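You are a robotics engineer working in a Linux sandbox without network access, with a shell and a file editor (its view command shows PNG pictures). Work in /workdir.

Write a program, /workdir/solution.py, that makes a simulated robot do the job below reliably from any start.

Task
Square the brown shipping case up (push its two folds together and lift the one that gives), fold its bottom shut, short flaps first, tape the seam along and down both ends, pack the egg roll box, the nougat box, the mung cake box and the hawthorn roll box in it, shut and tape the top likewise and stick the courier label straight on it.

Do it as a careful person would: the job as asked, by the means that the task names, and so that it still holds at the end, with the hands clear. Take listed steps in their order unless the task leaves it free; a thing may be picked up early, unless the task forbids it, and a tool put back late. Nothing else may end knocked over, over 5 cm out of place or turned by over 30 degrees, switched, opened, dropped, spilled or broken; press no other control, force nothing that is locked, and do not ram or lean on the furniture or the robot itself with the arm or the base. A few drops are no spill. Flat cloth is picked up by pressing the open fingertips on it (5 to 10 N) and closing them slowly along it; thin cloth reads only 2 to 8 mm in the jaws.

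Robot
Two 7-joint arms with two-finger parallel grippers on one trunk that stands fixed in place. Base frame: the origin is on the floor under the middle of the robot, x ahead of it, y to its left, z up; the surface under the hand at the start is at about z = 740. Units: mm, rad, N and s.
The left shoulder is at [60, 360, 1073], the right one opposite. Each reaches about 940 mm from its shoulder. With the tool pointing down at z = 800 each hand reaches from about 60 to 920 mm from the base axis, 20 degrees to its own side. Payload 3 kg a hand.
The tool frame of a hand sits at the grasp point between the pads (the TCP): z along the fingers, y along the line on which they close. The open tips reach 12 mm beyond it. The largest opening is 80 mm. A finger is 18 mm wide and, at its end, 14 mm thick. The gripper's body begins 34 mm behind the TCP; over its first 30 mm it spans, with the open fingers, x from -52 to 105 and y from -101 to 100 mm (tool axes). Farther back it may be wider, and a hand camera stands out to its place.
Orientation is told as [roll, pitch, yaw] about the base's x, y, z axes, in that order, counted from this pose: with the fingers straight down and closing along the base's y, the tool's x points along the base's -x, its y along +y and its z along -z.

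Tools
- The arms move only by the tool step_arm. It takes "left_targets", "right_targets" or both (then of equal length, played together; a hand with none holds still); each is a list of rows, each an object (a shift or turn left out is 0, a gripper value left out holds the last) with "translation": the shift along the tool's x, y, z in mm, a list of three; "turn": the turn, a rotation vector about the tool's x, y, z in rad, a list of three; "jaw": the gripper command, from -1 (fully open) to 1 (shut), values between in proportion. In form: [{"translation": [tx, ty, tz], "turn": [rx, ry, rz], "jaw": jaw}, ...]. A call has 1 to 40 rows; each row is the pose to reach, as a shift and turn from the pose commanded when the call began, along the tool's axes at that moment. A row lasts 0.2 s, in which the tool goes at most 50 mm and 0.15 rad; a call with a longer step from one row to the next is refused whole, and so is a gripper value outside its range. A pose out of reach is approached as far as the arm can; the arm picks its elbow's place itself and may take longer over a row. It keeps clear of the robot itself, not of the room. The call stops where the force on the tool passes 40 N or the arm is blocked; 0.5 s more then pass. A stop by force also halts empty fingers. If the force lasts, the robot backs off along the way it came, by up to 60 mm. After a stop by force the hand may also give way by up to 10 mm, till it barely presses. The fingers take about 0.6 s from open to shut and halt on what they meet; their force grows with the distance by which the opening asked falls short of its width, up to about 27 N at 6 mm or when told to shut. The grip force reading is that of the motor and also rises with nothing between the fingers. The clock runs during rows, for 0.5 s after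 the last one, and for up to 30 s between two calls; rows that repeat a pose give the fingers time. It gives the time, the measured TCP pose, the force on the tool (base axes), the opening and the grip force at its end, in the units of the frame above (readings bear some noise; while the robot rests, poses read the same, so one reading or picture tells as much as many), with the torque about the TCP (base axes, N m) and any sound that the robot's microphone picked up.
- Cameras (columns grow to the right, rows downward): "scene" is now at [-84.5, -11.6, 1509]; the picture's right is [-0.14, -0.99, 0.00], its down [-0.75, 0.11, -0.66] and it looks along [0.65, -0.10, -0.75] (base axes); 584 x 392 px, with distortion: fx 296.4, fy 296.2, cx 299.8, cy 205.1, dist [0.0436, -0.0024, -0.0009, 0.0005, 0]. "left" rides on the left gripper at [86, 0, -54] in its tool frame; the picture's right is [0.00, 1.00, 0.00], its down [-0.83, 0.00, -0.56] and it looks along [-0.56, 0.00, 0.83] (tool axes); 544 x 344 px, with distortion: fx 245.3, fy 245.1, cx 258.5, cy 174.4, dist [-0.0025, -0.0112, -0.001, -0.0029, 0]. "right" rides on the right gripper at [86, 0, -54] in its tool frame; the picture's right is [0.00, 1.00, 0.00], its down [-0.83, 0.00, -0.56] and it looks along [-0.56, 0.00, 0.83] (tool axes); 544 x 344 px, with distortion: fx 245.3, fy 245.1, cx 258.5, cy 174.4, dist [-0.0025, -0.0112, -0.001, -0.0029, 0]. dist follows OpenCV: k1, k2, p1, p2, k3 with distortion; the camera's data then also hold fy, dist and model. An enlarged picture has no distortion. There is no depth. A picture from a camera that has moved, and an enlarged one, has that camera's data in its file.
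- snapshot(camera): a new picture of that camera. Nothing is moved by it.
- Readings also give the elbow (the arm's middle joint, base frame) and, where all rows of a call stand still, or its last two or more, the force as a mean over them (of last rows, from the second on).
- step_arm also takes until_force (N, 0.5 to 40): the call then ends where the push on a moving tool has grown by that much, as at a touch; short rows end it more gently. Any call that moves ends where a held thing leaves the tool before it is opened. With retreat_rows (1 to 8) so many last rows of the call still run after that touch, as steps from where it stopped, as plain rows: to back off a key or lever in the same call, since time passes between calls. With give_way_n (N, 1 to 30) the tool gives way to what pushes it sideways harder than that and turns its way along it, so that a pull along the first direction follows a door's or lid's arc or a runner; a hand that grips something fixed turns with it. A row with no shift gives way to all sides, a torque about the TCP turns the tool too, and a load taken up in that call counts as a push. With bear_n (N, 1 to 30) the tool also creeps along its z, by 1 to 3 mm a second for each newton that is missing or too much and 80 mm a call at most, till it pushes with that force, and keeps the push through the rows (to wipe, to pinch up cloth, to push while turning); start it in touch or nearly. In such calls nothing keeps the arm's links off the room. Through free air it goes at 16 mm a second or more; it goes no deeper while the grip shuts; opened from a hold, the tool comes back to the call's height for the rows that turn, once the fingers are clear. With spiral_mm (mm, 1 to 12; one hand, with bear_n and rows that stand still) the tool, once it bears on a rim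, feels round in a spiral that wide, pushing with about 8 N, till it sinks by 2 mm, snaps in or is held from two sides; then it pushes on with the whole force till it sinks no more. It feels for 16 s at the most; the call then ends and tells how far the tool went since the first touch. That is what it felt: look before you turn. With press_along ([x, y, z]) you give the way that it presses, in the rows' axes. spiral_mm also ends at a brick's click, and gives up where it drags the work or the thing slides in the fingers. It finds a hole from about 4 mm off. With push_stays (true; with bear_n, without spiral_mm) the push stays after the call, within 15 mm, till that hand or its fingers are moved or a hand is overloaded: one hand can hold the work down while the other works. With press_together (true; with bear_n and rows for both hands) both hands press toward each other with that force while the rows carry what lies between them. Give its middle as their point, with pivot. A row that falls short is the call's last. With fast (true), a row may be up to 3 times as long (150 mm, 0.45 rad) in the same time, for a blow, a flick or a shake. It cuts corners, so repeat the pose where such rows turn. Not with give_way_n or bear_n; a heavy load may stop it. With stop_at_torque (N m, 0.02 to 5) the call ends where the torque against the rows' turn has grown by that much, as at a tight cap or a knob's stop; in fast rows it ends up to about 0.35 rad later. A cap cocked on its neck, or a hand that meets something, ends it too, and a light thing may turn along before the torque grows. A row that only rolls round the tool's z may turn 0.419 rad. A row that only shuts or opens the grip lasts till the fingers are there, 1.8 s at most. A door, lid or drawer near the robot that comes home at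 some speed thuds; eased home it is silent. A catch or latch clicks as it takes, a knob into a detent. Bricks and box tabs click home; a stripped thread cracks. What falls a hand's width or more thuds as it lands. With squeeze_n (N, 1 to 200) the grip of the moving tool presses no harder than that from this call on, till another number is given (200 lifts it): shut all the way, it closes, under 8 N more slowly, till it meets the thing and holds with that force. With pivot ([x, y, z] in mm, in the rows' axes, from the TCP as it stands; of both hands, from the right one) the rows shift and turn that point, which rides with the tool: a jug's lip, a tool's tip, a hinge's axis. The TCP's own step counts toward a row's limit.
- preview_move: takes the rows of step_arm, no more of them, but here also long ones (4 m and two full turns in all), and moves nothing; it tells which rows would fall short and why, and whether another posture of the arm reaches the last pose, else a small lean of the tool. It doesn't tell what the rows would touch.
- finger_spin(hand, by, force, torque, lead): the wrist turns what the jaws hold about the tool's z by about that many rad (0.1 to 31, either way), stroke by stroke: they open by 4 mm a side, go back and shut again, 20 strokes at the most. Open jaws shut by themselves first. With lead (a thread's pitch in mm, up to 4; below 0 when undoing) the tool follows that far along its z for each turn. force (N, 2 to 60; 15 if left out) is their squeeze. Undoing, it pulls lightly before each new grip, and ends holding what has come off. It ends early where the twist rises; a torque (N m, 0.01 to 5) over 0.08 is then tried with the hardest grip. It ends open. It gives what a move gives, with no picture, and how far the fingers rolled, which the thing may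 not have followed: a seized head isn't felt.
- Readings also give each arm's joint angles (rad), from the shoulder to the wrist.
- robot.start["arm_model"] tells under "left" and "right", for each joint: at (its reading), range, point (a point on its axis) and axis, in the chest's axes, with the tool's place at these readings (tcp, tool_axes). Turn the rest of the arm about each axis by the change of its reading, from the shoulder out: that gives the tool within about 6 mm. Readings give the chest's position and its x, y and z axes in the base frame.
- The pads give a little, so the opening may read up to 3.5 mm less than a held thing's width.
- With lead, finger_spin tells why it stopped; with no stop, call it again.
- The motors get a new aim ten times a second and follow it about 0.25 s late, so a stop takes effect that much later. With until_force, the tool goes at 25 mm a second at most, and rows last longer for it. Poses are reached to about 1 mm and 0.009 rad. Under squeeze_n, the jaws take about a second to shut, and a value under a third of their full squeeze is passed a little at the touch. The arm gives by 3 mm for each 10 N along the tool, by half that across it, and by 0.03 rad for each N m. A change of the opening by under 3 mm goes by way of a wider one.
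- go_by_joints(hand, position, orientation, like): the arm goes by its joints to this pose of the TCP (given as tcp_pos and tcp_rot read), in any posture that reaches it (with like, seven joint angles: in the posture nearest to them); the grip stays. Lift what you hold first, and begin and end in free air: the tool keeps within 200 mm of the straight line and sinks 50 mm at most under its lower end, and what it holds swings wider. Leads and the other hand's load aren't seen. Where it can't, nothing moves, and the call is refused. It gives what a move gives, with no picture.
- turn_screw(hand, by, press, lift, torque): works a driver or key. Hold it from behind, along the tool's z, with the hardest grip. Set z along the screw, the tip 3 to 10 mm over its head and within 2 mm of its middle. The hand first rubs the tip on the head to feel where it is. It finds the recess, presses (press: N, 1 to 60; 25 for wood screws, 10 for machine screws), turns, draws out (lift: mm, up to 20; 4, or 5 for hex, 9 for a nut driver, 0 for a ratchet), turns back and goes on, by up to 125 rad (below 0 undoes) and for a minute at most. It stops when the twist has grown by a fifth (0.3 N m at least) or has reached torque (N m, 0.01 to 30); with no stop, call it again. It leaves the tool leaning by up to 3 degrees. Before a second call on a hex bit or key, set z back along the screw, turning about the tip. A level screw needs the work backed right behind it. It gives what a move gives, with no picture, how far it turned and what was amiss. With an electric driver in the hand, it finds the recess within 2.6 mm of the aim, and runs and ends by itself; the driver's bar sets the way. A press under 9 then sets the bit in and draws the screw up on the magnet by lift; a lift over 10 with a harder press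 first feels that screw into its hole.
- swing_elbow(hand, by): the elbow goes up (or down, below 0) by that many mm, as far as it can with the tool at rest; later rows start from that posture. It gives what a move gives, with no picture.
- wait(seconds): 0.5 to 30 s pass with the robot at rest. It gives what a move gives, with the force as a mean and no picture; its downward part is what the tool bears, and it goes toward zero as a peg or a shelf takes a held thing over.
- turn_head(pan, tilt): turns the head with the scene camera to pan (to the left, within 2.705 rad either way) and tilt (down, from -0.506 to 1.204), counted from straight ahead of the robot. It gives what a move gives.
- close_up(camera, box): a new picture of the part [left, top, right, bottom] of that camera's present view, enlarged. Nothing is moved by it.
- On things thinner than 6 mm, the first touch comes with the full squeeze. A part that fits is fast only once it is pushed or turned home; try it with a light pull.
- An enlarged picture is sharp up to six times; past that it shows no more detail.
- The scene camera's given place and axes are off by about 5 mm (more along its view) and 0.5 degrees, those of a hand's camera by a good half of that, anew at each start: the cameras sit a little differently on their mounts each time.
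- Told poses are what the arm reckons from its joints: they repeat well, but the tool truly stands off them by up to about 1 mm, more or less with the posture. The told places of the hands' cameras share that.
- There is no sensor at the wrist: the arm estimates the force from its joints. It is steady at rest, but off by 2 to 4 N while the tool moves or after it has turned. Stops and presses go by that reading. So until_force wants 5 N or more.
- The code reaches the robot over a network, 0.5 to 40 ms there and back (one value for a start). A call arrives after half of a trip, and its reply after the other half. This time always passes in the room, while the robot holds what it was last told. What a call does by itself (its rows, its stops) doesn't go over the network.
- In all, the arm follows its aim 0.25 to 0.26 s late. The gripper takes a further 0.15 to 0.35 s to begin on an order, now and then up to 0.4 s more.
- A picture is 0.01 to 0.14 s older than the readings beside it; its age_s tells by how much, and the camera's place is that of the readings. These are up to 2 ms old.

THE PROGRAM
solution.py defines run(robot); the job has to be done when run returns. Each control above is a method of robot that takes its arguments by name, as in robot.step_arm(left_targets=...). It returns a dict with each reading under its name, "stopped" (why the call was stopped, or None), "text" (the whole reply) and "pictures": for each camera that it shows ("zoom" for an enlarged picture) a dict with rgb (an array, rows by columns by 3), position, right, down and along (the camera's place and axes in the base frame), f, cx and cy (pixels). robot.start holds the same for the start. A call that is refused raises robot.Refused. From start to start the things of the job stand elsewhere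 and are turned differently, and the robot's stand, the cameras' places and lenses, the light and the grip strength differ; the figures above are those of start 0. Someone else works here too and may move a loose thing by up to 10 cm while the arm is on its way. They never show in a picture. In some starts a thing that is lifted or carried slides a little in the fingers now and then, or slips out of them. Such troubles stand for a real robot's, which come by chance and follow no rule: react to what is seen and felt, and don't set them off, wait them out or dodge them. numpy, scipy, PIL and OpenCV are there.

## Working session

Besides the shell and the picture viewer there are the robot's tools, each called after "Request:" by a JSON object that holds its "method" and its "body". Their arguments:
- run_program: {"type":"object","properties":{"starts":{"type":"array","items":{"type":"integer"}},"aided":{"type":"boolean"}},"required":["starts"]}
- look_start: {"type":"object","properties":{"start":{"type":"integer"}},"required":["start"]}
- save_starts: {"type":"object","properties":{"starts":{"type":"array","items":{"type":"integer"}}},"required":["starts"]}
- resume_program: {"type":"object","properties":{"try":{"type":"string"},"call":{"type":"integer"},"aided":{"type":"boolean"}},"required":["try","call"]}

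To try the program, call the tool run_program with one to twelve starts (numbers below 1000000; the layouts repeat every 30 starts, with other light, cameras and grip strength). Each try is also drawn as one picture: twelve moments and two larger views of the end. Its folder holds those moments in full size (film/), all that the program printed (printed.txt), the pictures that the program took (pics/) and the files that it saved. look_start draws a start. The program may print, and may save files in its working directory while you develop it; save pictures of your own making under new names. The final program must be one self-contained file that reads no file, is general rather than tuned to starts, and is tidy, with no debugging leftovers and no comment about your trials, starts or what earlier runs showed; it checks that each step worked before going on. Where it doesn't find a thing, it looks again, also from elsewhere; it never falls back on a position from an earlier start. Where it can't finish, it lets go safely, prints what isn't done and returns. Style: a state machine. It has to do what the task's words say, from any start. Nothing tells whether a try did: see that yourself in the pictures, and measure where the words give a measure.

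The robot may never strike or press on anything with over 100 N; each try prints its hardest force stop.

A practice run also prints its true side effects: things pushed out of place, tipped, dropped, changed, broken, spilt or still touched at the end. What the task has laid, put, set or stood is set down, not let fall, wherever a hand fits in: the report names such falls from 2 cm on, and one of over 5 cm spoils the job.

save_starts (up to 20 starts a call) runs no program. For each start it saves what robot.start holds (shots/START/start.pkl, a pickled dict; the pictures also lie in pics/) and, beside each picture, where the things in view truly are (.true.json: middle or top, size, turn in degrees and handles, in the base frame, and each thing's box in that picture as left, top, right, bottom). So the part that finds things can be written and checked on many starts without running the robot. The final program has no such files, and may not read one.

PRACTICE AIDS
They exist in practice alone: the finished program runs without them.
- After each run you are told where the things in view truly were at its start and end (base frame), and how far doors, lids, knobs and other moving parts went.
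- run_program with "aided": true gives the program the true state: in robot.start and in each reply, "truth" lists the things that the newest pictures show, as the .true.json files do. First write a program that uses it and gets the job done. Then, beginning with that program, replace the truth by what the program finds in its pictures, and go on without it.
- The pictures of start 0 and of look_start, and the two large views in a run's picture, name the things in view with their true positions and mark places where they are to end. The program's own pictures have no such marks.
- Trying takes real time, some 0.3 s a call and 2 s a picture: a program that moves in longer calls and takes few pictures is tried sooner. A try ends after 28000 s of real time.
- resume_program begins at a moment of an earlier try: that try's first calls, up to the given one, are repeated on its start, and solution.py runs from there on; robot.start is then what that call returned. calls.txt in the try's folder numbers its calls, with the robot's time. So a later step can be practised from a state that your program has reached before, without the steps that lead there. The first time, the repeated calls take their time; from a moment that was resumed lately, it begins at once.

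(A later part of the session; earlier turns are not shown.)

```bash
cd /workdir; cat src/c1_pictures.py src/c2_eyes.py
```

```text
# ---------------------------------------------------------------- pictures

def ramp(value, low, high):
    return np.clip((value - low) / (high - low), 0, 1)


# How much each pixel of a view looks like a thing, from 0 to 1.
COLOURS = {
    "card": lambda v: ramp(np.minimum(v.red, -v.blue), 0, 0.26),
    "gun": lambda v: ramp(v.red + v.blue, 0.1, 0.8),
    "label": lambda v: ramp(v.light, -0.45, 0.4),
    "stuck label": lambda v: ramp(v.light, -0.1, 0.3) * ramp(v.red - v.blue, 0.5, 0.15),
    "egg roll box": lambda v: ramp(v.red + v.blue, 0, 0.5),
    "nougat box": lambda v: ramp(v.blue, 0.1, 0.45),
    "mung cake box": lambda v: np.minimum.reduce([ramp(v.red - v.blue, -0.5, 0.1), ramp(v.blue, -0.1, -0.5),
                                                  ramp(v.red, 0.1, -0.2)]),
    "hawthorn roll box": lambda v: ramp(v.blue, -0.45, -1.1) * ramp(v.red, -0.2, 0.1),
}


class View:
    """A picture with its camera. Its colours are logarithms of ratios to the table's colour in the same picture.

    The mount is how far the camera truly sits off its given place: a shift and a turn in its own axes."""

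    def __init__(self, picture, mount):
        self.picture = picture
        self.mount = mount
        self.size = np.array(picture["rgb"].shape[1::-1])
        self.axes = np.c_[picture["right"], picture["down"], picture["along"]]
        logs = np.log(cv2.GaussianBlur(picture["rgb"].astype(np.float32), (0, 0), 0.6) + 8)
        logs -= self.table_colour(logs)
        self.red, self.blue, self.light = logs[..., 0] - logs[..., 1], logs[..., 2] - logs[..., 1], logs.max(axis=2)

    def table_colour(self, logs):
        x, y = np.mgrid[310:900:8, -750:450:8].reshape(2, -1)
        pixels = self.project(np.c_[x, y, np.full(len(x), TABLE)])
        column, row = pixels[self.shows(pixels)].astype(int).T
        samples = logs[row, column] if len(row) > 50 else logs.reshape(-1, 3)
        cast = samples[:, ::2] - samples[:, 1:2]
        usual = np.array([-0.07, -0.05])
        for width in (0.18, 0.08, 0.05):
            distance = np.linalg.norm(cast - usual, axis=1)
            alike = distance < max(width, np.percentile(distance, 5))
            usual = np.median(cast[alike], axis=0)
        return np.median(samples[alike], axis=0)

    def depth(self, points):
        return np.maximum((points - self.picture["position"]) @ self.axes[:, 2], 20)

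    def project(self, points, mount=None):
        mount, lens = self.mount if mount is None else mount, self.picture
        own = (points - lens["position"]) @ self.axes - mount[:3]
        own = own - np.cross(np.radians(mount[3:]), own)
        x, y = np.moveaxis(own[..., :2] / np.maximum(own[..., 2:], 20), -1, 0)
        k1, k2, p1, p2, _ = lens.get("dist", np.zeros(5))
        r2 = np.minimum(x * x + y * y, 2.5)
        scale = 1 + r2 * (k1 + r2 * k2)
        return np.stack([lens["cx"] + lens["f"] * (x * scale + 2 * p1 * x * y + p2 * (r2 + 2 * x * x)),
                         lens["cy"] + lens.get("fy", lens["f"]) * (y * scale + 2 * p2 * x * y + p1 * (r2 + 2 * y * y))], -1)

    def shows(self, pixels):
        return ((pixels >= 2) & (pixels < self.size - 2)).all(axis=-1)

    @staticmethod
    def sample(image, pixels):
        pixels = pixels.reshape(len(pixels), -1, 2).astype(np.float32)
        return cv2.remap(image.astype(np.float32), pixels[..., 0], pixels[..., 1], cv2.INTER_LINEAR)

    def outline(self, solids, spacing):
        """Points on the outline of convex solids, as weights on their corners, and the outward normals there."""
        corners = np.vstack(solids)
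        pixels = self.project(corners).astype(np.float32)
        firsts = np.cumsum([0] + [len(solid) for solid in solids])
        hulls = [a + cv2.convexHull(pixels[a:b], returnPoints=False)[:, 0] for a, b in zip(firsts, firsts[1:])]
        weights, normals, way = [], [], 0.0
        for hull in hulls:
            for i, j in zip(hull, np.roll(hull, -1)):
                side = pixels[j] - pixels[i]
                normal = np.array([side[1], -side[0]]) / max(np.linalg.norm(side), 1e-6)
                length = np.linalg.norm(side) * self.depth(corners[i]) / self.picture["f"]
                for share in np.arange(way, length, spacing) / max(length, 1e-6):
                    beside = tuple(map(float, pixels[i] + share * side + 1.5 * normal))
                    if all(cv2.pointPolygonTest(pixels[other], beside, False) < 0 for other in hulls):
                        weights.append(np.bincount([i, j], [1 - share, share], len(corners)))
                        normals.append(normal)
                way = (way - length) % spacing
        return np.reshape(weights, (-1, len(corners))), np.reshape(normals, (-1, 2))

    def edges(self, image, solids, reach):
        """Where the image steps down within reach mm of the outline: weights, normals, pixels, and the share found."""
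        weights, normals = self.outline(solids, 5)
        points = weights @ np.vstack(solids)
        pixels = self.project(points)
        shown = self.shows(pixels)
        if shown.sum() < 8:
            return weights[:0], normals[:0], pixels[:0], 0.0
        weights, normals, pixels = weights[shown], normals[shown], pixels[shown]
        width = max(1.5, reach * self.picture["f"] / self.depth(points).mean())
        offsets = np.arange(-int(4 * width), int(4 * width) + 1) / 4
        places = pixels[:, None] + offsets[:, None] * normals[:, None]
        step = sum(self.sample(image, places - d * normals[:, None]) - self.sample(image, places + d * normals[:, None])
                   for d in (0.7, 1.5)) / 2
        best = (step * (1 - 0.3 * (offsets / width) ** 2)).argmax(axis=1)
        rows = np.arange(len(best))
        good = (step[rows, best] > 0.25) & self.shows(places[rows, best]) & (np.abs(offsets[best]) < offsets[-1])
        return weights[good], normals[good], places[rows, best][good], good.sum() / max(shown.sum(), len(shown) / 2)


def search(view, colour, model, start, reach, step, turns):
    """The place near start at which a model's outline best borders a colour; values begin with x, y and angle."""
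    scale = view.picture["f"] / view.depth(at_height(start, TABLE + 50))
    image = cv2.GaussianBlur(COLOURS[colour](view), (0, 0), max(0.5, step * scale / 2.5))
    x, y = (np.arange(-int(r / step), int(r / step) + 1) * step for r in np.broadcast_to(reach, 2))
    shifts = np.stack(np.meshgrid(x, y, [0.0]), -1).reshape(-1, 1, 3)
    best = -np.inf, None
    for by in turns:
        values = np.array(start, float)
        values[2] += by
        solids = model(values)
        weights, normals = view.outline(solids, 2 * step)
        points = weights @ np.vstack(solids) + shifts
        pixels = view.project(points)
        aside = normals * (0.8 * step * view.picture["f"] / view.depth(points))[..., None]
        scores = ((view.sample(image, pixels - aside) - view.sample(image, pixels + aside))
                  * view.shows(pixels + aside)).mean(axis=1)
        values[:2] += shifts[scores.argmax(), 0, :2]
        if scores.max() > best[0]:
            best = scores.max(), values
    return best[1]


def fit(views, colour, model, start, spread, reach, mounts=()):
    """Fits a model's outline to the edges of a colour; tells the values and the share of the outline that was found.

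    Each value may differ from its start by about its spread. The given camera mounts are corrected along the way."""
    images = [COLOURS[colour](view) for view in views]
    count = len(start)
    prior = np.r_[start, np.zeros(6 * len(mounts))]
    spread = np.r_[spread, [3, 3, 4, 0.4, 0.4, 0.4] * len(mounts)]
    values = np.concatenate([start, *mounts]).astype(float)
    for width in np.geomspace(reach, 3, 5):
        found = [view.edges(image, model(values[:count]), width) for view, image in zip(views, images)]

        def misses(trial):
            for mount, part in zip(mounts, trial[count:].reshape(-1, 6)):
                mount[:] = part
            corners = np.vstack(model(trial[:count]))
            off = np.concatenate([((view.project(weights @ corners) - pixels) * normals).sum(axis=1)
                                  for view, (weights, normals, pixels, _) in zip(views, found)])
            # Stray edges count for little.
            return np.r_[off / (1 + (3 * off / width) ** 2) ** 0.4 / 1.5, (trial - prior) / spread]

        values = least_squares(misses, values, x_scale=spread, max_nfev=12).x
        misses(values)
    return values[:count], min(view.edges(image, model(values[:count]), 3)[3] for view, image in zip(views, images))


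# ---------------------------------------------------------------- shapes

def block(place, along, across, height):
    return np.array([place.point(a, b, h) for a in along for b in across for h in height])


def sheet(edge, reach):
    """A piece of card that runs from an edge (two points) along a vector."""
    half = unit(np.cross(edge[1] - edge[0], reach)) * CARD / 2
    return np.array([end + part * reach + side * half for end in edge for part in (0, 1) for side in (-1, 1)])


def gun_shape(values, face=1):
    """The red parts of the gun: the hub of its roll and its handle. Face down (-1), its plate hides some of both."""
    gun = Place(values[:2], values[2])
    section = [(10.6 * side, 16 * up) for side in (-1, 1) for up in (-0.7, 0.7)] \
        + [(6.4 * side, 16 * up) for side in (-1, 1) for up in (-1, 1)]
    arc, front = (range(0, 360, 15), -60) if face > 0 else (range(-150, -29, 15), -72)
    return [np.array([gun.point(36 * cos(a), 36 * sin(a), 53) for a in arc]),
            np.array([gun.point(u, face * GUN_GRIP[1] + v, GUN_GRIP[2] + h) for u in (GUN_TAIL, front) for v, h in section])]


def label_shape(values):
    """Values: x, y, angle and height."""
    return [block(Place(values[:2], values[2]), (-LABEL_LENGTH / 2, LABEL_LENGTH / 2), (-LABEL_WIDTH / 2, LABEL_WIDTH / 2),
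                  values[3:4])]


def box_shape(values):
    """Values: x, y, angle, the height of its foot, its width and its height."""
    foot, width, height = values[3:]
    return [block(Place(values[:2], values[2]), (-46, 46), (-width / 2, width / 2), (foot, foot + height))]


def tube_shape(values):
    """The case lying on a long wall. Values: x and y of that wall's middle, angle and the slope of the ends."""
    tube = Place(values[:2], values[2])
    rise = 150 * (tube.along * cos(values[3]) + UP * sin(values[3]))
    ring = [tube.point(a, 0, CARD) + k * rise for a, k in ((-110, 0), (110, 0), (110, 1), (-110, 1))]
    solids = []
    for start, end, flaps in zip(ring, ring[1:] + ring[:1], ((LONG_FLAP_HALF, 126.5), (SHORT_FLAP_HALF, 122.7)) * 2):
        way = unit(end - start)
        middle = (start + end) / 2 + np.cross(tube.across, way) * CARD / 2
        for half, width in ((np.linalg.norm(end - start) / 2 + 1, 50.5), flaps):
            solids.append(sheet([middle + side * half * way - width * tube.across for side in (-1, 1)], 2 * width * tube.across))
    return solids


def case_shape(values, rim):
    """The standing case. Values: x, y, angle, shear of the ends, sway of the lower flaps, and the upper flaps' angles.

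    The flaps are the far, near, right and left ones; their angles count inward from upright."""
    case = Place(values[:2], values[2])
    slant = heading(values[2] + 90 + values[3])
    solids = [np.array([case.point(a * (HALF_LONG + 1), 0, h) + b * (HALF_SHORT + CARD / 2) * slant
                        for a in (-1, 1) for b in (-1, 1) for h in (rim - 101, rim - CARD / 2)])]
    for angle, side, is_long in zip(values[5:], (1, -1, 1, -1), (True, True, False, False)):
        out, way = (side * slant, LONG_FLAP_HALF * case.along) if is_long else (side * case.along, SHORT_FLAP_HALF * slant)
        hinge, drop = case.middle + out * (HALF_SHORT if is_long else HALF_LONG), 0 if is_long else SHORT_FLAP_DROP
        edge = np.array([hinge - way, hinge + way])
        solids.append(sheet(edge + (rim - drop) * UP, FLAP * (UP * cos(angle) - out * sin(angle))))
        if rim == RIM_BOTTOM_UP:
            solids.append(sheet(edge + (rim - 101 + drop) * UP, -FLAP * UP + (values[4] * case.across if is_long else 0)))
    return solids


# ---------------------------------------------------------------- eyes

class Eyes:
    """Finds the things of the job by fitting their outlines to pictures."""

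    def __init__(self, arms):
        self.arms = arms
        self.mounts = {camera: np.zeros(6) for camera in ("scene", *HANDS)}
        self.calibrated = False
        self.overview = None

    def snapshot(self, camera):
        return View(self.arms.robot.snapshot(camera=camera)["pictures"][camera], self.mounts[camera])

    def close_up(self, point, width):
        """The part of the head's view that is about width mm wide around a point."""
        whole = self.overview = self.overview or self.snapshot("scene")
        half = np.minimum(np.array([1 / 2, 1 / 3]) * width * whole.picture["f"] / whole.depth(point), whole.size / 2 - 1)
        centre = np.clip(whole.project(point), half, whole.size - 1 - half)
        reply = self.arms.robot.close_up(camera="scene", box=[int(v) for v in (*(centre - half), *(centre + half))])
        return View(reply["pictures"]["zoom"], self.mounts["scene"])

    def from_above(self, hand, point, towards, height, distance=170):
        """Takes a hand's camera to a height over the table, short of a point and looking towards it."""
        way = heading(towards)
        self.arms.travel(**{hand: (at_height(point, TABLE + height - 54) - (distance - 86) * way, tool_axes(-UP, -way), 80)})
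        return self.snapshot(hand)

    def lookouts(self, hand, point, width, bearings):
        """Views of a part of the table: the head's, and for as long as more are wanted, a hand's from several sides."""
        yield self.close_up(point, width)
        for towards in bearings:
            view = self.from_above(hand, point, towards, 430)
            self.arms.rest(hand)
            yield view

    @staticmethod
    def find(views, colour, model, starts, spread, reach, step, turns, enough):
        """The best fit from several starts in the first view that shows enough of the outline, or None."""
        for view in views:
            fits = [fit([view], colour, model, search(view, colour, model, start, reach, step, turns), spread, 1.4 * step)
                    for start in starts]
            values, share = max(fits, key=lambda result: result[1])
            if share >= enough:
                return values
        return None

    def calibrate(self, blank):
        """Learns how the three cameras truly sit from their views of the flat case."""
        views = [self.close_up(blank.middle, 750)]
        for hand, bearings in (("right", (0, 170)), ("left", (-20,))):
            views += [self.from_above(hand, blank.middle, towards, 360) for towards in bearings]
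            self.arms.rest(hand)
        _, share = fit(views, "card", tube_shape, [*blank.point(-75)[:2], blank.angle, 2], [40, 40, 15, 0.1], 25,
                       list(self.mounts.values()))
        self.calibrated = share > 0.7
        if not self.calibrated:
            for mount in self.mounts.values():
                mount[:] = 0

    # ------------------------------------------------------------ the case

    def lying_case(self, slopes):
        """The flat or opened case, by the middle of the wall that it lies on, or None."""
        values = self.find(self.lookouts("right", np.array([490, -200, TABLE + 40]), 950, (0, 50)), "card", tube_shape,
                           [[490, -130, -90, slope] for slope in slopes], [40, 40, 15, 0.1 if slopes == [2] else 12],
                           (220, 260), 15, range(-72, 73, 8), 0.75)
        return None if values is None else Place(values[:2], values[2], slope=values[3])

    def has_moved(self, case):
        """Whether the head sees card beyond the outline of the flat case."""
        view = self.close_up(case.point(75), 750)
        solids = tube_shape([*case.middle[:2], case.angle, 2])
        weights, normals = view.outline(solids, 5)
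        points = weights @ np.vstack(solids)
        beyond = view.project(points) + normals * 10 * view.picture["f"] / view.depth(points)[:, None]
        return np.mean(view.sample(COLOURS["card"](view), beyond) > 0.6) > 0.1

    def standing_case(self, rim, flaps, near, hands_free=True):
        """The standing case with its flaps at about one of the given sets of angles, or None."""
        point = near.point(height=rim / 2 + 20)
        views = self.lookouts("right", point, 750, (75, 30) if hands_free else ())
        values = self.find(views, "card", lambda v: case_shape(v, rim),
                           [[*near.middle[:2], near.angle, 0, 0, *angles] for angles in flaps],
                           [40, 40, 15, 2, 3] + [10] * 4, 135, 12, range(-40, 41, 8), 0.72)
        return None if values is None else Place(values[:2], values[2], rim=rim, flaps=values[5:])

    def held_case(self, case):
        """The case whose flaps the left hand holds down, seen past that hand by the right one, or None."""
        views = (self.from_above("right", CASE_SPOT.middle, towards, case.rim + 240, 270) for towards in (85, 100))
        values = self.find(views, "card", lambda v: case_shape(v, case.rim), [[*case.middle[:2], case.angle, 0, 0, *SHUT]],
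                           [15, 15, 6, 2, 3] + [0.5] * 4, 16, 8, (-6, -3, 0, 3, 6), 0.5)
        self.arms.rest("right")
        return None if values is None else Place(values[:2], values[2], rim=case.rim, flaps=np.array(SHUT))

    def upright_case(self, near):
        """The open, upright case, or None. Bottom up it would have the same outline, but show its tape."""
        case = self.standing_case(RIM_UPRIGHT, [OPEN], near)
        return None if not case or self.seam_is_taped(Place(case.middle, case.angle, rim=RIM_BOTTOM_UP), ()) else case

    @staticmethod
    def shows_tape(view, line, across):
        """Whether the card is redder to both sides of a line of points, all along it, than farther out."""
        def redness(offsets):
            return view.sample(view.red, view.project(line[:, None] + np.outer(offsets, across))).mean(axis=1)

        bare = redness((-58, -50, 50, 58))
        return min(np.mean(redness(side * np.array([4, 6, 8])) > bare + 0.04) for side in (-1, 1)) >= 0.75

    def seam_is_taped(self, case, bearings=(60, 100)):
        seam = np.array([case.point(along, 0, case.rim + CARD / 2) for along in range(-95, 96, 10)])
        return any(self.shows_tape(view, seam, case.across)
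                   for view in self.lookouts("right", case.point(height=case.rim), 500, bearings))

    def end_is_taped(self, case, hand):
        """Whether tape runs down the end of the case that is on a hand's side."""
        leg = np.array([case.point(SIDE[hand] * HALF_LONG, 0, case.rim - depth) for depth in range(9, 34, 3)])
        view = self.from_above(hand, leg[0], 90 * SIDE[hand] - 15, case.rim + 150, 165)
        self.arms.rest(hand)
        return self.shows_tape(view, leg, case.across)

    # ------------------------------------------------------------ the gun, the boxes and the label

    def gun(self, near=None):
        """The gun, face up (1) or down (-1); with near, as the right hand sees it from where it is."""
        def shape(face):
            return lambda values: gun_shape(values, face)

        if near:
            values = self.find([self.snapshot("right")], "gun", shape(near.face), [[*near.middle[:2], near.angle]],
                               [30, 30, 15], 48, 8, range(-18, 19, 6), 0.6)
            return None if values is None else Place(values[:2], values[2], face=near.face)
        for centre, bearings in (([520, -520], (0, -25)), ([520, -80], (30, 60))):
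            for view in self.lookouts("right", at_height(centre, TABLE), 800, bearings):
                for face in (1, -1):
                    values = self.find([view], "gun", shape(face), [[*centre, 0]], [30, 30, 15], 280, 10,
                                       range(-175, 180, 7), 0.75)
                    if values is not None:
                        return Place(values[:2], wrap(values[2]), face=face)
        return None

    def handle(self):
        """The slope of the held gun's handle against the tool's x axis and its place on the z axis, or None."""
        picture = self.arms.robot.snapshot(camera="right")["pictures"]["right"]
        logs = np.log(cv2.GaussianBlur(picture["rgb"].astype(np.float32), (0, 0), 1) + 8)
        rows, middle = np.arange(30, 310, 4), int(picture["cx"])
        # A part of the handle that has come too close to the lens shows black.
        light = logs[rows, middle, 0]
        rows = rows[light > light.max() - 1][1:55]
        redness = (2 * logs[..., 0] - logs[..., 1] - logs[..., 1:].max(axis=2))[rows]
        typical = np.median(redness[:, middle - 20:middle + 20], axis=1, keepdims=True)
        if len(rows) < 6 or np.median(typical) < 0.6:
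            return None
        red = redness > 0.6 * typical
        widths = np.cumprod(red[:, middle:], axis=1).sum(axis=1) + np.cumprod(red[:, middle - 1::-1], axis=1).sum(axis=1)
        line = theilslopes(widths, rows, method="joint")
        ends = rows[[0, -1]]
        rays = picture["along"] + np.outer((ends - picture["cy"]) / picture["f"], picture["down"])
        points = picture["position"] + rays * (21.2 * picture["f"] / (line.slope * ends + line.intercept))[:, None]
        p, axes = self.arms.pose("right")
        x, _, z = ((points - p) @ axes).T
        slope, height = np.polyfit(x, z, 1)
        return np.array([np.degrees(np.arctan(slope)), height])

    def box(self, name, near=None):
        """A box that lies flat or on its side; with near, as the left hand sees it from where it is."""
        height = BOXES[name][0]
        sizes, spread = [(48, height), (height, 48)], [20, 20, 15, 2.5, 0.3, 0.3]
        if near:
            values = self.find([self.snapshot("left")], name, box_shape,
                               [[*near.middle[:2], near.angle, 7, *size] for size in sizes], spread,
                               42, 6, range(-20, 21, 10), 0.6)
        else:
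            for centre, bearings in (([570, 190], (0, -30)), ([520, -100], (-20,))):
                values = self.find(self.lookouts("left", at_height(centre, TABLE), 800, bearings), name, box_shape,
                                   [[*centre, 0, 7, *size] for size in sizes], spread, 300, 10, range(0, 180, 15), 0.62)
                if values is not None:
                    break
        return None if values is None else Place(values[:2], values[2], foot=values[3], width=values[4], height=values[5])

    def is_packed(self, name, case):
        """Whether the left hand, from above the case, sees the box's colour within the walls."""
        view = self.snapshot("left")
        grid = np.array([[case.point(a, b, 50) for a in range(-104, 105, 4)] for b in range(-68, 69, 4)])
        return (view.sample(COLOURS[name](view), view.project(grid)) > 0.5).sum() * 4 * 4 > 700

    def label(self, near=None):
        """The label on its feeder, pointing away from its free end; with near, as the right hand sees it."""
        if near:
            values = self.find([self.snapshot("right")], "label", label_shape, [[*near.middle[:2], near.angle, FEEDER_TOP]],
                               [20, 20, 15, 0.5], 36, 6, range(-20, 21, 10), 0.7)
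        else:
            values = self.find(self.lookouts("right", np.array([730, -90, TABLE + FEEDER_TOP]), 750, (20, 50)), "label",
                               label_shape, [[730, -90, 0, FEEDER_TOP]], [20, 20, 15, 0.5], (210, 240), 10,
                               range(-60, 61, 15), 0.85)
        return None if values is None else Place(values[:2], values[2])

    def stuck_label(self, case):
        """The label on top of the case, or None."""
        top = case.rim + CARD / 2
        values = self.find(self.lookouts("right", case.point(0, 38, top), 450, (30, 80)), "stuck label", label_shape,
                           [[*case.point(0, 20)[:2], case.angle, top]], [20, 20, 15, 0.5], 70, 7, range(-90, 90, 12), 0.7)
        return None if values is None else Place(values[:2], values[2])
```

```bash
cd /workdir; cat dev/harness.py dev/b.sh dev/f.sh dev/s.sh dev/ends.py; ls runs/075_start18 | head -50
```

```text
# ======================= dev harness
import pickle, sys, traceback, time
from PIL import Image
np.set_printoptions(precision=1,suppress=True,linewidth=200)
_log=open('log.txt','w')
def log(*a): print(*a,file=_log,flush=True)
_print=print
def print(*a,**k):
    _print(*a,**k)
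    if 'file' not in k: log('!!',*a)
def log(*a): _print(*a,file=_log,flush=True)
SKIP={'f','call','_play','move','travel','swing','grip','run','<module>','squeezing','snapshot','close_up','lookouts','find','from_above','<genexpr>','<listcomp>','wrapped','<lambda>'}
class Tap:
    """counts and logs calls"""
    def __init__(s,robot,base): s.r=robot; s.n=base; s.start=robot.start; s.Refused=robot.Refused; s.T={}; s.now={}; s.job=None; s.last=robot.start
    def __getattr__(s,name):
        def f(**kw):
            try: r=getattr(s.r,name)(**kw)
            except s.Refused as e: log('!! REFUSED',name,e); raise
            s.n+=1
            fr=[x for x in traceback.extract_stack() if x.name not in SKIP][-1]
            if 'left_tcp_pos' in r:
                s.last=r
                hs=[h for h in HANDS if h+'_targets' in kw or kw.get('hand')==h]
                t=' '.join(f"{h[0].upper()}{np.array(r[h+'_tcp_pos'])} F{np.array(r.get(h+'_mean force') or r[h+'_force']).round()} g{r[h+'_finger_gap']:.1f} q{np.array(r[h+'_joint angles'])}" for h in hs)
                if fr.name=='roll': t+=f" Tb{np.array(r['right_torque'])@CASE_SPOT.across*1000:.0f}"
                x=r.get('heard') or ''
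                if r['stopped']: x+=' STOP '+r['stopped'][:130]
                if 'out of reach' in r['text']: x+=' REACH '+[l for l in r['text'].split('\n') if 'out of reach' in l][0][:170]
                log(f"{s.n} {fr.name}",' '.join(t.split()),x)
            if r.get('pictures') and name in('snapshot','close_up'):
                cam=next(iter(r['pictures']))
                pickle.dump({'pic':r['pictures'][cam],'truth':r.get('truth',[]),'cam':cam,'reading':{k:v for k,v in s.last.items() if k!='pictures'},'mounts':s.job.eyes.mounts},open(f'd{s.n:03d}_{fr.name}_{cam}.pkl','wb'))
                s.now={t['name'].replace('brown shipping ',''):t for t in r.get('truth',[])}
                for k,t in s.now.items():
                    o=s.T.get(k)
                    if o and 'centre' in t and not k.startswith('case ') and np.linalg.norm(np.subtract(t['centre'],o['centre']))>4: log(f"{s.n} MOVED {k} {o['centre']} {o.get('yaw')} -> {t['centre']} {t.get('yaw')} tilt {t.get('tilt')}")
                s.T.update(s.now)
            return r
        return f
def spy(job,tap):
    shares=[]; real_fit=fit
    def logged(*a,**k):
        v,sh=real_fit(*a,**k); shares.append(round(float(sh),2)); return v,sh
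    globals()['fit']=logged
    def truth(name,args,r):
        T=tap.now
        if 'case' in name and 'case' in T:
            t=T['case']; sh=lambda n:''.join(w[0] if w not in('back','bottom') else {'back':'b','bottom':'B'}[w] for w in n.split()[1:])
            txt=' '.join(f"{sh(n)}={x['now']:.0f}" for n,x in sorted(T.items()) if 'now' in x)
            if name=='lying_case' or t['tilt']<45: return np.r_[t['centre'][:2],t['yaw']],f"tilt{t['tilt']} "+txt
            w=next((T[n]['now'] for n in('case left wall','case right wall') if n in T),87.5)
            return np.r_[Place(t['centre'],t['yaw']).point(75*cos(w),(1 if t['centre'][2]>830 else -1)*76.75)[:2],t['yaw']],f"z{t['centre'][2]} "+txt
        if name=='gun' and 'red tape gun' in T: t=T['red tape gun']; return np.r_[Place(t['centre'],t['yaw']).point(37.8,9.1)[:2],t['yaw']],f"tilt{t['tilt']}"
        if name in('box','is_packed') and args[0] in T: t=T[args[0]]; return np.r_[t['centre'][:2],t['yaw']],f"tilt{t['tilt']} z{t['foot_top_z']}"
        if name=='handle' and 'red tape gun' in T: return None,str(T['red tape gun'])
        if 'label' in name and 'courier label' in T: t=T['courier label']; return np.r_[t['centre'][:2],t['yaw']+90],f"tilt{t['tilt']} z{t['foot_top_z']}"
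        return None,''
    for name in('calibrate','lying_case','has_moved','standing_case','held_case','seam_is_taped','end_is_taped','handle','gun','box','is_packed','label','stuck_label'):
        def wrapped(*a,_n=name,_f=getattr(job.eyes,name),**k):
            shares.clear(); r=_f(*a,**k); tv,txt=truth(_n,a,r)
            if isinstance(r,Place):
                o=f"{r.middle[:2]} {r.angle:.1f}"+''.join(f" {x}={np.round(r.__dict__[x],1)}" for x in('slope','flaps','foot','face') if x in r.__dict__)
                if tv is not None: o+=f" err{np.r_[r.middle[:2]-tv[:2],wrap(r.angle-tv[2],180)]}"
            else: o=f"{r} true{tv}"
            if _n=='calibrate': o=f"{job.eyes.calibrated} {job.eyes.mounts}"
            log(f"{tap.n} SEE {_n}",a[0] if a and isinstance(a[0],str) else '',' '.join(o.split()),shares,txt); return r
        setattr(job.eyes,name,wrapped)
    class Done(Exception): pass
    for name in job.STATES:
        def wrapped(_n=name,_f=getattr(job,name)):
            if _n==LAST: raise Done
            log('==',_n,'from call',tap.n,'t',tap.last.get('time_s')); return _f()
        setattr(job,name,wrapped)
    return Done
def shot(job,tag,view): Image.fromarray(view.picture['rgb']).save(f'v{job.tap.n:03d}_{tag}.png')
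def look_ends(job,case,z,tag):
    for hand in HANDS:
        end=case.point(SIDE[hand]*112)
        try: shot(job,tag+'_'+hand,job.eyes.from_above(hand,end,case.angle+(180 if hand=='right' else 0),z+150,240))
        except Setback as e: log('look_ends',e)
        job.arms.rest(hand)
def run(robot):
    tap=Tap(robot,BASE)
    if 'left_tcp_pos' not in robot.start: tap.start=tap.wait(seconds=.5)
    job=tap.job=Job(tap); job.tap=tap; Done=spy(job,tap); setup(job)
    try:
        job.run(FIRST); log('== end at call',tap.n,'t',tap.last.get('time_s'),dict(job.setbacks))
        finish(job)
    except Done: log('== stopped at call',tap.n)
    except Exception: log(traceback.format_exc())
    shot(job,'end',job.eyes.close_up(np.array([450,-170,820]),600)); log('END',tap.T.get('courier label'),tap.T.get('case'))
def setup(job): pass
def finish(job):
    if len(job.packed)==4: look_ends(job,LABEL_SPOT,60,'ends')
#!/bin/bash
# b.sh FIRST LAST BASE [extra.py] : dev build
cd /workdir; cat src/*.py dev/harness.py $4 > solution.py; echo "FIRST,LAST,BASE='$1','$2',$3" >> solution.py; python3 -m py_compile solution.py && rm -rf __pycache__
# g RUN START A B : log lines
g(){ sed 's/ q\[[^]]*\]//g; s/\[ /[/g' runs/$1_start$2/log.txt | awk -v a=$3 -v b=$4 '($1+0>=a && $1+0<=b) || (/^!!/ && p) {print; p=1; next} {p=0}' | cut -c1-${5:-130}; }
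#!/bin/bash
# s.sh N [pattern] : short log of the N latest runs
cd /workdir; for d in $(ls -d runs/*/ | sort -V | tail -${1:-1}); do echo "#### $d"; cat $d/log.txt | sed 's/ q\[[^]]*\]//g; s/\[ /[/g' | grep -E "${2:-^==|STOP|REACH|SEE|MOVED|Error|^!!|^END|File}" | cut -c1-${3:-190}; done; date +%T
import sys,glob,cv2,numpy as np
from PIL import Image
run=sys.argv[1]; rows=[]
ds=sorted(glob.glob(f'/workdir/runs/{run}_start*'),key=lambda d:int(d.split('start')[1]))
for side in ('left','right'):
    ims=[]
    for d in ds:
        f=glob.glob(d+f'/v*ends_{side}.png')
        if not f: continue
        a=np.array(Image.open(f[0]))[::-1,::-1][0:125,200:370].copy()
        a=(255*(a/255)**.7).astype('u1'); cv2.putText(a,d.split('start')[1],(2,12),0,.45,(255,255,0)); ims.append(a)
    rows.append(np.hstack(ims))
Image.fromarray(np.vstack(rows)).save('/tmp/a.png')
calls.txt
d005_gun_scene.pkl
d006_gun_zoom.pkl
d007_gun_zoom.pkl
d010_gun_right.pkl
d012_gun_right.pkl
d016_handle_right.pkl
d018_handle_right.pkl
d021_handle_right.pkl
d028_lying_case_zoom.pkl
d030_has_moved_zoom.pkl
d037_lying_case_zoom.pkl
d038_calibrate_zoom.pkl
d040_calibrate_right.pkl
d043_calibrate_right.pkl
d048_calibrate_left.pkl
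d051_lying_case_zoom.pkl
d053_has_moved_zoom.pkl
d071_lying_case_zoom.pkl
d072_lying_case_zoom.pkl
d082_standing_case_zoom.pkl
d083_standing_case_zoom.pkl
d108_held_case_right.pkl
d111_gun_zoom.pkl
d114_gun_right.pkl
d116_gun_right.pkl
d120_handle_right.pkl
d122_handle_right.pkl
d129_handle_right.pkl
d141_gun_zoom.pkl
d142_standing_case_zoom.pkl
d153_standing_case_zoom.pkl
d166_held_case_right.pkl
d169_gun_zoom.pkl
d172_gun_right.pkl
d174_gun_right.pkl
d178_handle_right.pkl
d180_handle_right.pkl
d186_handle_right.pkl
d213_handle_right.pkl
d224_gun_zoom.pkl
d225_standing_case_zoom.pkl
d232_standing_case_zoom.pkl
d239_standing_case_zoom.pkl
d246_standing_case_zoom.pkl
d253_gun_zoom.pkl
d256_gun_right.pkl
d258_gun_right.pkl
d262_handle_right.pkl
d264_handle_right.pkl
```

```bash
cd /workdir; . dev/f.sh; g 075 18 105 232 170; python3 dev/ends.py 075
```

```text
105 rest R[429.8 -480.2 1040. ] F[-1. 1. 0.] g80.2 
106 rest R[430.2 -479.5 1040.1] F[-0. -0. 0.] g80.2 
107 held_case R[451.9 -343.3 1103.5] F[1. -0. 0.] g80.2 
108 MOVED case [402.0, -120.0, 866.0] -120.0 -> [406.0, -118.0, 866.0] -118.0 tilt 90
109 rest R[429.4 -480.4 1040. ] F[-0. -2. 1.] g80.2 
110 rest R[429.8 -480.3 1040.1] F[-0. -2. 1.] g80.2 
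110 SEE held_case  [474.6 -154. ] -117.7 flaps=[90 90 90 90] err[2.2 2.7 0.3] [0.68] z866.0 bBf=90 btf=3 bw=92 fBf=90 lBf=90 lw=88 rBf=90 rtf=-0 rw=88
111 SEE gun  [537. -623.8] -11.3 face=1 [0.96] 
112 pick_gun R[462. -634.7 989.2] F[-1. -0. -1.] g60.0 
113 close_in R[462.2 -635.3 899.2] F[-1. 0. 0.] g60.0 
114 SEE gun  [539.2 -626.3] -11.7 face=1 err[0.3 -0.4 0.3] [1.0] tilt0
115 close_in R[464.3 -636.4 839.5] F[-1. 1. 2.] g60.0 
116 SEE gun  [539.6 -626.9] -11.8 face=1 err[0.7 -0.9 0.2] [0.91] tilt0
117 pick_gun R[464.7 -637.8 814.5] F[-1. -0. -0.] g60.0 
118 pick_gun R[465. -637.4 769.5] F[1. 1. 0.] g60.0 
119 pick_gun R[464.9 -637.4 769.7] F[0. 1. 2.] g22.0 
120 SEE handle  [-1.7 -8.1] trueNone [] {'name': 'red tape gun', 'centre': [500.0, -627.0, 769.0], 'size': [307.0, 125.0, 58.0], 'yaw': -12.0, 'tilt': 0, 'foot_top_z': [7
121 pick_gun R[465.1 -636.8 788.5] F[0. 0. -3.] g22.0 
122 MOVED red tape gun [500.0, -627.0, 769.0] -12.0 -> [500.0, -626.0, 788.0] -12.0 tilt 0
122 SEE handle  [-1.7 -7.9] trueNone [] {'name': 'red tape gun', 'centre': [500.0, -626.0, 788.0], 'size': [307.0, 125.0, 58.0], 'yaw': -12.0, 'tilt': 0, 'foot_top_z': [7
123 tape R[464.1 -637.5 1019.2] F[-0. 0. -5.] g22.0 
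124 tape R[649.7 -300.2 1079.9] F[-1. -0. -3.] g22.0 
125 tape R[649.2 -300.4 1080. ] F[-0. 0. -5.] g22.0 
126 tape R[649.3 -300.3 1079.9] F[-0. 0. -4.] g22.0 
!! Setback while taping the bottom: the right elbow does not go out.
127 put_gun R[649.3 -300.3 1079.9] F[-0. 0. -4.] g22.0 
128 put_gun R[464.3 -637.4 1080.2] F[1. 0. -3.] g22.0 
129 MOVED red tape gun [500.0, -626.0, 788.0] -12.0 -> [499.0, -627.0, 1078.0] -12.0 tilt 2
129 SEE handle  [-3.3 -8.1] trueNone [] {'name': 'red tape gun', 'centre': [499.0, -627.0, 1078.0], 'size': [307.0, 125.0, 58.0], 'yaw': -12.0, 'tilt': 2, 'foot_top_z': [
130 put_gun R[465.5 -637.3 789.9] F[-0. 0. -4.] g22.0 
131 put_gun R[465. -637.3 769.7] F[-0. 1. -3.] g22.0 
132 put_gun R[464.9 -637.3 768.7] F[-0. 1. 1.] g60.0 
133 put_gun R[464.3 -637.3 868.6] F[1. 0. -1.] g60.0 
134 rest R[430.4 -480.2 1039.4] F[1. 0. 0.] g79.8 
135 rest R[430.5 -480.1 1039.7] F[1. 0. 0.] g79.8 
136 rest R[430.1 -479.9 1040.2] F[1. 0. 1.] g79.8 
137 rest R[430.1 -479.9 1040.1] F[1. 0. 0.] g79.8 
138 let_go L[420.8 -190.1 1052.7] F[-1. 0. -1.] g80.2 
139 rest L[419.5 340.4 1040.2] F[-1. -0. -1.] g80.2 
140 rest L[419.9 340.1 1040.3] F[-1. 0. -1.] g80.2 
141 MOVED case [406.0, -118.0, 866.0] -118.0 -> [405.0, -113.0, 866.0] -126.0 tilt 90
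141 MOVED red tape gun [499.0, -627.0, 1078.0] -12.0 -> [500.0, -627.0, 769.0] -12.0 tilt 0
141 SEE gun  [536.8 -624.5] -11.4 face=1 err[-2.1 1.5 0.6] [0.95] tilt0
142 SEE standing_case  [465.8 -158.2] -126.8 flaps=[52.8 53.9 81.2 82.8] err[-0.3 1.2 -0.8] [0.54, 0.52, 0.58, 0.58, 0.87, 0.99, 0.91] z866.0 bBf=52 btf=1 bw=91 fBf=52 lB
143 reach_ends L[602.1 -12.8 1067. ] F[1. 0. -4.] g30.0 R[493.6 -403. 991. ] F[-1. 0. 2.] g30.0 
144 reach_ends L[586.2 -62.2 898.8] F[1. 0. -4.] g30.0 R[408. -301.1 897.8] F[-1. -1. 1.] g30.0 
145 clamp L[575.1 -78.1 897.9] F[8. 8. -4.] g30.0 R[421.7 -284. 897.9] F[-8. -9. 2.] g30.0 
146 carry L[567.4 -67.8 905.5] F[7. 9. -6.] g30.0 R[439.3 -290.3 905.7] F[-6. -8. 0.] g30.0 
147 carry L[567.7 -67.8 897.7] F[7. 10. -3.] g30.0 R[439.7 -290.1 897.7] F[-6. -9. 5.] g30.0 
148 release L[578.7 -46. 908.3] F[1. 1. -6.] g30.0 R[425.3 -313.4 907.6] F[-1. -0. 1.] g30.0 
149 release L[594.2 -19.8 1017.7] F[3. -0. -4.] g30.0 R[518. -390.5 978.4] F[-1. 0. 1.] g30.0 
150 rest L[420.1 340. 1039.4] F[-1. -0. -0.] g79.8 R[430.5 -479.8 1039.7] F[0. 1. -1.] g79.8 
151 rest L[420.2 340. 1039.9] F[-1. 1. -0.] g79.8 
152 rest R[430.4 -479.4 1039.8] F[-0. 0. -0.] g79.8 
153 MOVED case [405.0, -113.0, 866.0] -126.0 -> [402.0, -123.0, 866.0] -119.0 tilt 90
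153 SEE standing_case  [468.8 -159.1] -120.0 flaps=[52.4 54.7 81.4 82.8] err[-0.1 1.4 -1. ] [0.54, 0.53, 0.58, 0.61, 0.87, 0.97, 0.9] z866.0 bBf=52 btf=0 bw=90 fBf=52 lBf
154 elbow_out L[298.9 -113.3 1087.3] F[-1. 1. 2.] g79.8 R[520.4 -420.1 1090.1] F[2. -2. -0.] g79.8 
155 elbow_out R[520.1 -420.2 1090.1] F[2. -1. -0.] g79.8 
156 fold_long_flaps R[549. -147. 981.3] F[3. -1. 0.] g39.9 
157 fold_long_flaps R[522.8 -132.1 933.2] F[3. -2. 11.] g39.9 
158 fold_long_flaps L[391.7 -167.2 983.5] F[-1. 0. 3.] g79.8 
159 fold_long_flaps L[428.7 -188.3 936.4] F[-4. 1. 6.] g79.8 
160 fold_long_flaps L[450.1 -194. 934.7] F[-3. 2. 3.] g79.8 
161 fold_long_flaps L[450.2 -194.2 933.1] F[-3. 2. 8.] g79.8 
162 fold_long_flaps R[634. -197. 1048.8] F[3. -1. -0.] g39.9 
163 rest R[430.5 -480. 1039.4] F[0. 0. -0.] g79.8 
164 rest R[430.3 -479.6 1039.9] F[-0. 0. 1.] g79.8 
165 held_case R[452.7 -343.1 1103. ] F[2. -1. 0.] g79.8 
167 rest R[430.4 -480. 1040.6] F[0. -0. 1.] g79.8 
168 rest R[430. -480.2 1039.8] F[0. -0. 1.] g79.8 
168 SEE held_case  [473.6 -160.3] -118.3 flaps=[90 90 90 90] err[2.7 1.4 0.7] [0.67] z866.0 bBf=90 bw=90 fBf=90 ftf=-0 lBf=90 lw=90 rBf=90 rtf=-0 rw=90
169 SEE gun  [536.7 -624.5] -11.5 face=1 [0.96] 
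170 pick_gun R[461.8 -635.6 988.4] F[1. 1. 2.] g60.0 
171 close_in R[462.3 -635.2 899. ] F[1. -0. 0.] g60.0 
172 SEE gun  [538.5 -626.6] -11.7 face=1 err[-0.3 -0.6 0.3] [1.0] tilt0
173 close_in R[464.1 -637.4 839.1] F[1. 0. 1.] g60.0 
174 SEE gun  [539.5 -627.2] -11.9 face=1 err[0.6 -1.2 0.1] [0.91] tilt0
175 pick_gun R[465. -637. 813.8] F[-1. 1. 0.] g60.0 
176 pick_gun R[465.3 -637.5 768.9] F[0. -0. -0.] g60.0 
177 pick_gun R[465.1 -637.4 769.1] F[0. -0. 0.] g22.0 
178 SEE handle  [-2. -8.3] trueNone [] {'name': 'red tape gun', 'centre': [500.0, -627.0, 769.0], 'size': [307.0, 125.0, 58.0], 'yaw': -12.0, 'tilt': 0, 'foot_top_z': [74
179 pick_gun R[464.9 -637.2 788.4] F[1. -1. -5.] g22.0 
180 MOVED red tape gun [500.0, -627.0, 769.0] -12.0 -> [499.0, -627.0, 788.0] -12.0 tilt 0
180 SEE handle  [-1.8 -8.2] trueNone [] {'name': 'red tape gun', 'centre': [499.0, -627.0, 788.0], 'size': [307.0, 125.0, 58.0], 'yaw': -12.0, 'tilt': 0, 'foot_top_z': [7
181 tape R[465.3 -637.8 1019.2] F[1. -1. -4.] g22.0 
182 tape R[650.4 -299.8 1079.8] F[-0. -2. -5.] g22.0 
183 tape R[650.2 -299.7 1079.6] F[-0. -1. -6.] g22.0 
184 tape R[650. -299.7 1080.3] F[0. -1. -5.] g22.0 
185 tape R[567.1 14.2 1102.3] F[1. -1. -3.] g22.0 
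186 MOVED red tape gun [499.0, -627.0, 788.0] -12.0 -> [575.0, 29.0, 1071.0] -19.0 tilt 90
186 SEE handle  [1.8 -13.1] trueNone [] {'name': 'red tape gun', 'centre': [575.0, 29.0, 1071.0], 'size': [307.0, 125.0, 58.0], 'yaw': -19.0, 'tilt': 90, 'foot_top_z': [9
187 roll R[541.1 -24.9 1048.3] F[1. -2. -2.] g22.0 Tb-365 
188 roll R[537.7 -31.3 1048.6] F[1. -2. -3.] g22.0 Tb-395 
189 roll R[537.4 -32.5 1048.9] F[1. -2. -4.] g22.0 Tb-368 
190 roll R[536.1 -33.9 1048.8] F[2. -2. -3.] g22.0 Tb-452 
191 roll R[535.8 -35. 1048.8] F[1. -3. -3.] g22.0 Tb-373 
192 roll R[535.7 -36.3 1048.7] F[0. -2. -3.] g22.0 Tb-166 
193 roll R[534.5 -37.6 1049.2] F[2. 0. -4.] g22.0 Tb57 
194 roll R[533.7 -39. 1048.9] F[2. 2. -4.] g22.0 Tb236 
195 roll R[533.6 -40. 1049.3] F[2. 1. -5.] g22.0 Tb253 
196 roll R[532.6 -40.8 1048.9] F[3. 2. -4.] g22.0 Tb335 
197 roll R[531.7 -42.3 1049.1] F[3. 4. -4.] g22.0 Tb567 
198 roll R[531.3 -43.3 1049.2] F[3. 3. -5.] g22.0 Tb585 
199 roll R[530.3 -44.7 1049.3] F[3. 4. -4.] g22.0 Tb619 
200 roll R[529.5 -46.4 1049.1] F[3. 4. -4.] g22.4 Tb700 
201 roll R[528.9 -47.4 1049.4] F[3. 4. -4.] g22.4 Tb726 
202 roll R[528.4 -48.5 1049.1] F[4. 4. -3.] g22.4 Tb813 
203 roll R[527.7 -49.9 1049.4] F[4. 3. -4.] g22.8 Tb710 
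204 roll R[549.3 -9.5 1073.2] F[0. -2. -4.] g22.0 Tb-350 
!! Setback while taping the bottom: the tape did not take.
205 take_back R[549.1 -9.5 1090.7] F[1. -2. -4.] g22.0 
206 left_off L[345.4 -136.5 1028.8] F[-2. 1. -0.] g79.8 
207 rest L[419.4 339.4 1039.4] F[0. 0. -1.] g79.8 
208 rest L[419.8 340.1 1039.6] F[1. 1. -1.] g79.8 
209 take_back R[599.1 -107. 1094.2] F[0. 0. -5.] g22.0 
210 take_back R[460. -635. 1019.7] F[1. -2. -5.] g22.0 
211 put_gun R[460.1 -635. 1019.4] F[0. -2. -5.] g22.0 
212 put_gun R[460.1 -635. 1019.5] F[0. -2. -5.] g22.0 
213 MOVED case [404.0, -124.0, 866.0] -119.0 -> [391.0, -177.0, 866.0] -132.0 tilt 90
213 MOVED red tape gun [575.0, 29.0, 1071.0] -19.0 -> [495.0, -625.0, 1017.0] -12.0 tilt 3
213 SEE handle  [-4.8 -8.4] trueNone [] {'name': 'red tape gun', 'centre': [495.0, -625.0, 1017.0], 'size': [307.0, 125.0, 58.0], 'yaw': -12.0, 'tilt': 3, 'foot_top_z': [
214 put_gun R[460. -635.3 789.4] F[1. 0. -4.] g22.0 
215 put_gun R[460. -635.5 770. ] F[1. -1. -2.] g22.0 
216 put_gun R[460.6 -635.8 769.3] F[0. -1. -0.] g60.0 
217 put_gun R[460.4 -635.7 869.9] F[-1. -2. -1.] g60.0 
218 rest R[429.6 -481.1 1040.5] F[-0. -1. -0.] g79.8 
219 rest R[430.3 -480.2 1039.5] F[-0. -1. -0.] g79.8 
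220 rest R[430.2 -480.2 1039.5] F[-0. -1. -0.] g79.8 
221 rest R[430.2 -480.2 1039.5] F[-0. -1. -1.] g79.8 
222 rest L[419.6 339.9 1039.6] F[-1. 0. -0.] g79.8 
223 rest L[419.6 339.9 1039.6] F[-1. 0. -0.] g79.8 
224 MOVED red tape gun [495.0, -625.0, 1017.0] -12.0 -> [496.0, -626.0, 769.0] -12.0 tilt 0
224 SEE gun  [532.8 -623. ] -11.6 face=1 err[-2.1 2. 0.4] [0.94] tilt0
225 SEE standing_case  [447.7 -225.9] -132.5 flaps=[50.2 53.6 80.9 82.6] err[-0.3 2.6 -0.5] [0.57, 0.57, 0.57, 0.58, 0.86, 0.95, 0.88] z866.0 bBf=50 btf=1 bw=90 fBf=50 lB
226 reach_ends L[587.1 -73.1 1065.8] F[1. -0. -4.] g29.6 R[453.5 -468.8 989.8] F[-1. -2. -1.] g29.6  REACH left hand out of reach, approached as far as the arm can: row 2
!! Setback while folding the bottom shut: a move was cut short (out of reach).
227 let_go R[430.8 -531.5 1072.4] F[-2. -3. -1.] g29.6 
228 rest R[430.2 -479.8 1040.4] F[0. -1. -0.] g80.2 
229 rest R[430.2 -479.9 1040.2] F[1. -1. -2.] g80.2 
230 rest L[421.1 340.1 1038.6] F[0. 0. -1.] g80.2 
231 rest L[420.1 339.9 1039.5] F[-1. -0. -1.] g80.2 
232 SEE standing_case  [447.7 -225.9] -132.5 flaps=[50.2 53.7 81.1 82.5] err[-0.2 2.6 -0.5] [0.53, 0.56, 0.57, 0.56, 0.85, 0.96, 0.88] z866.0 bBf=50 btf=1 bw=90 fBf=50 lB
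```

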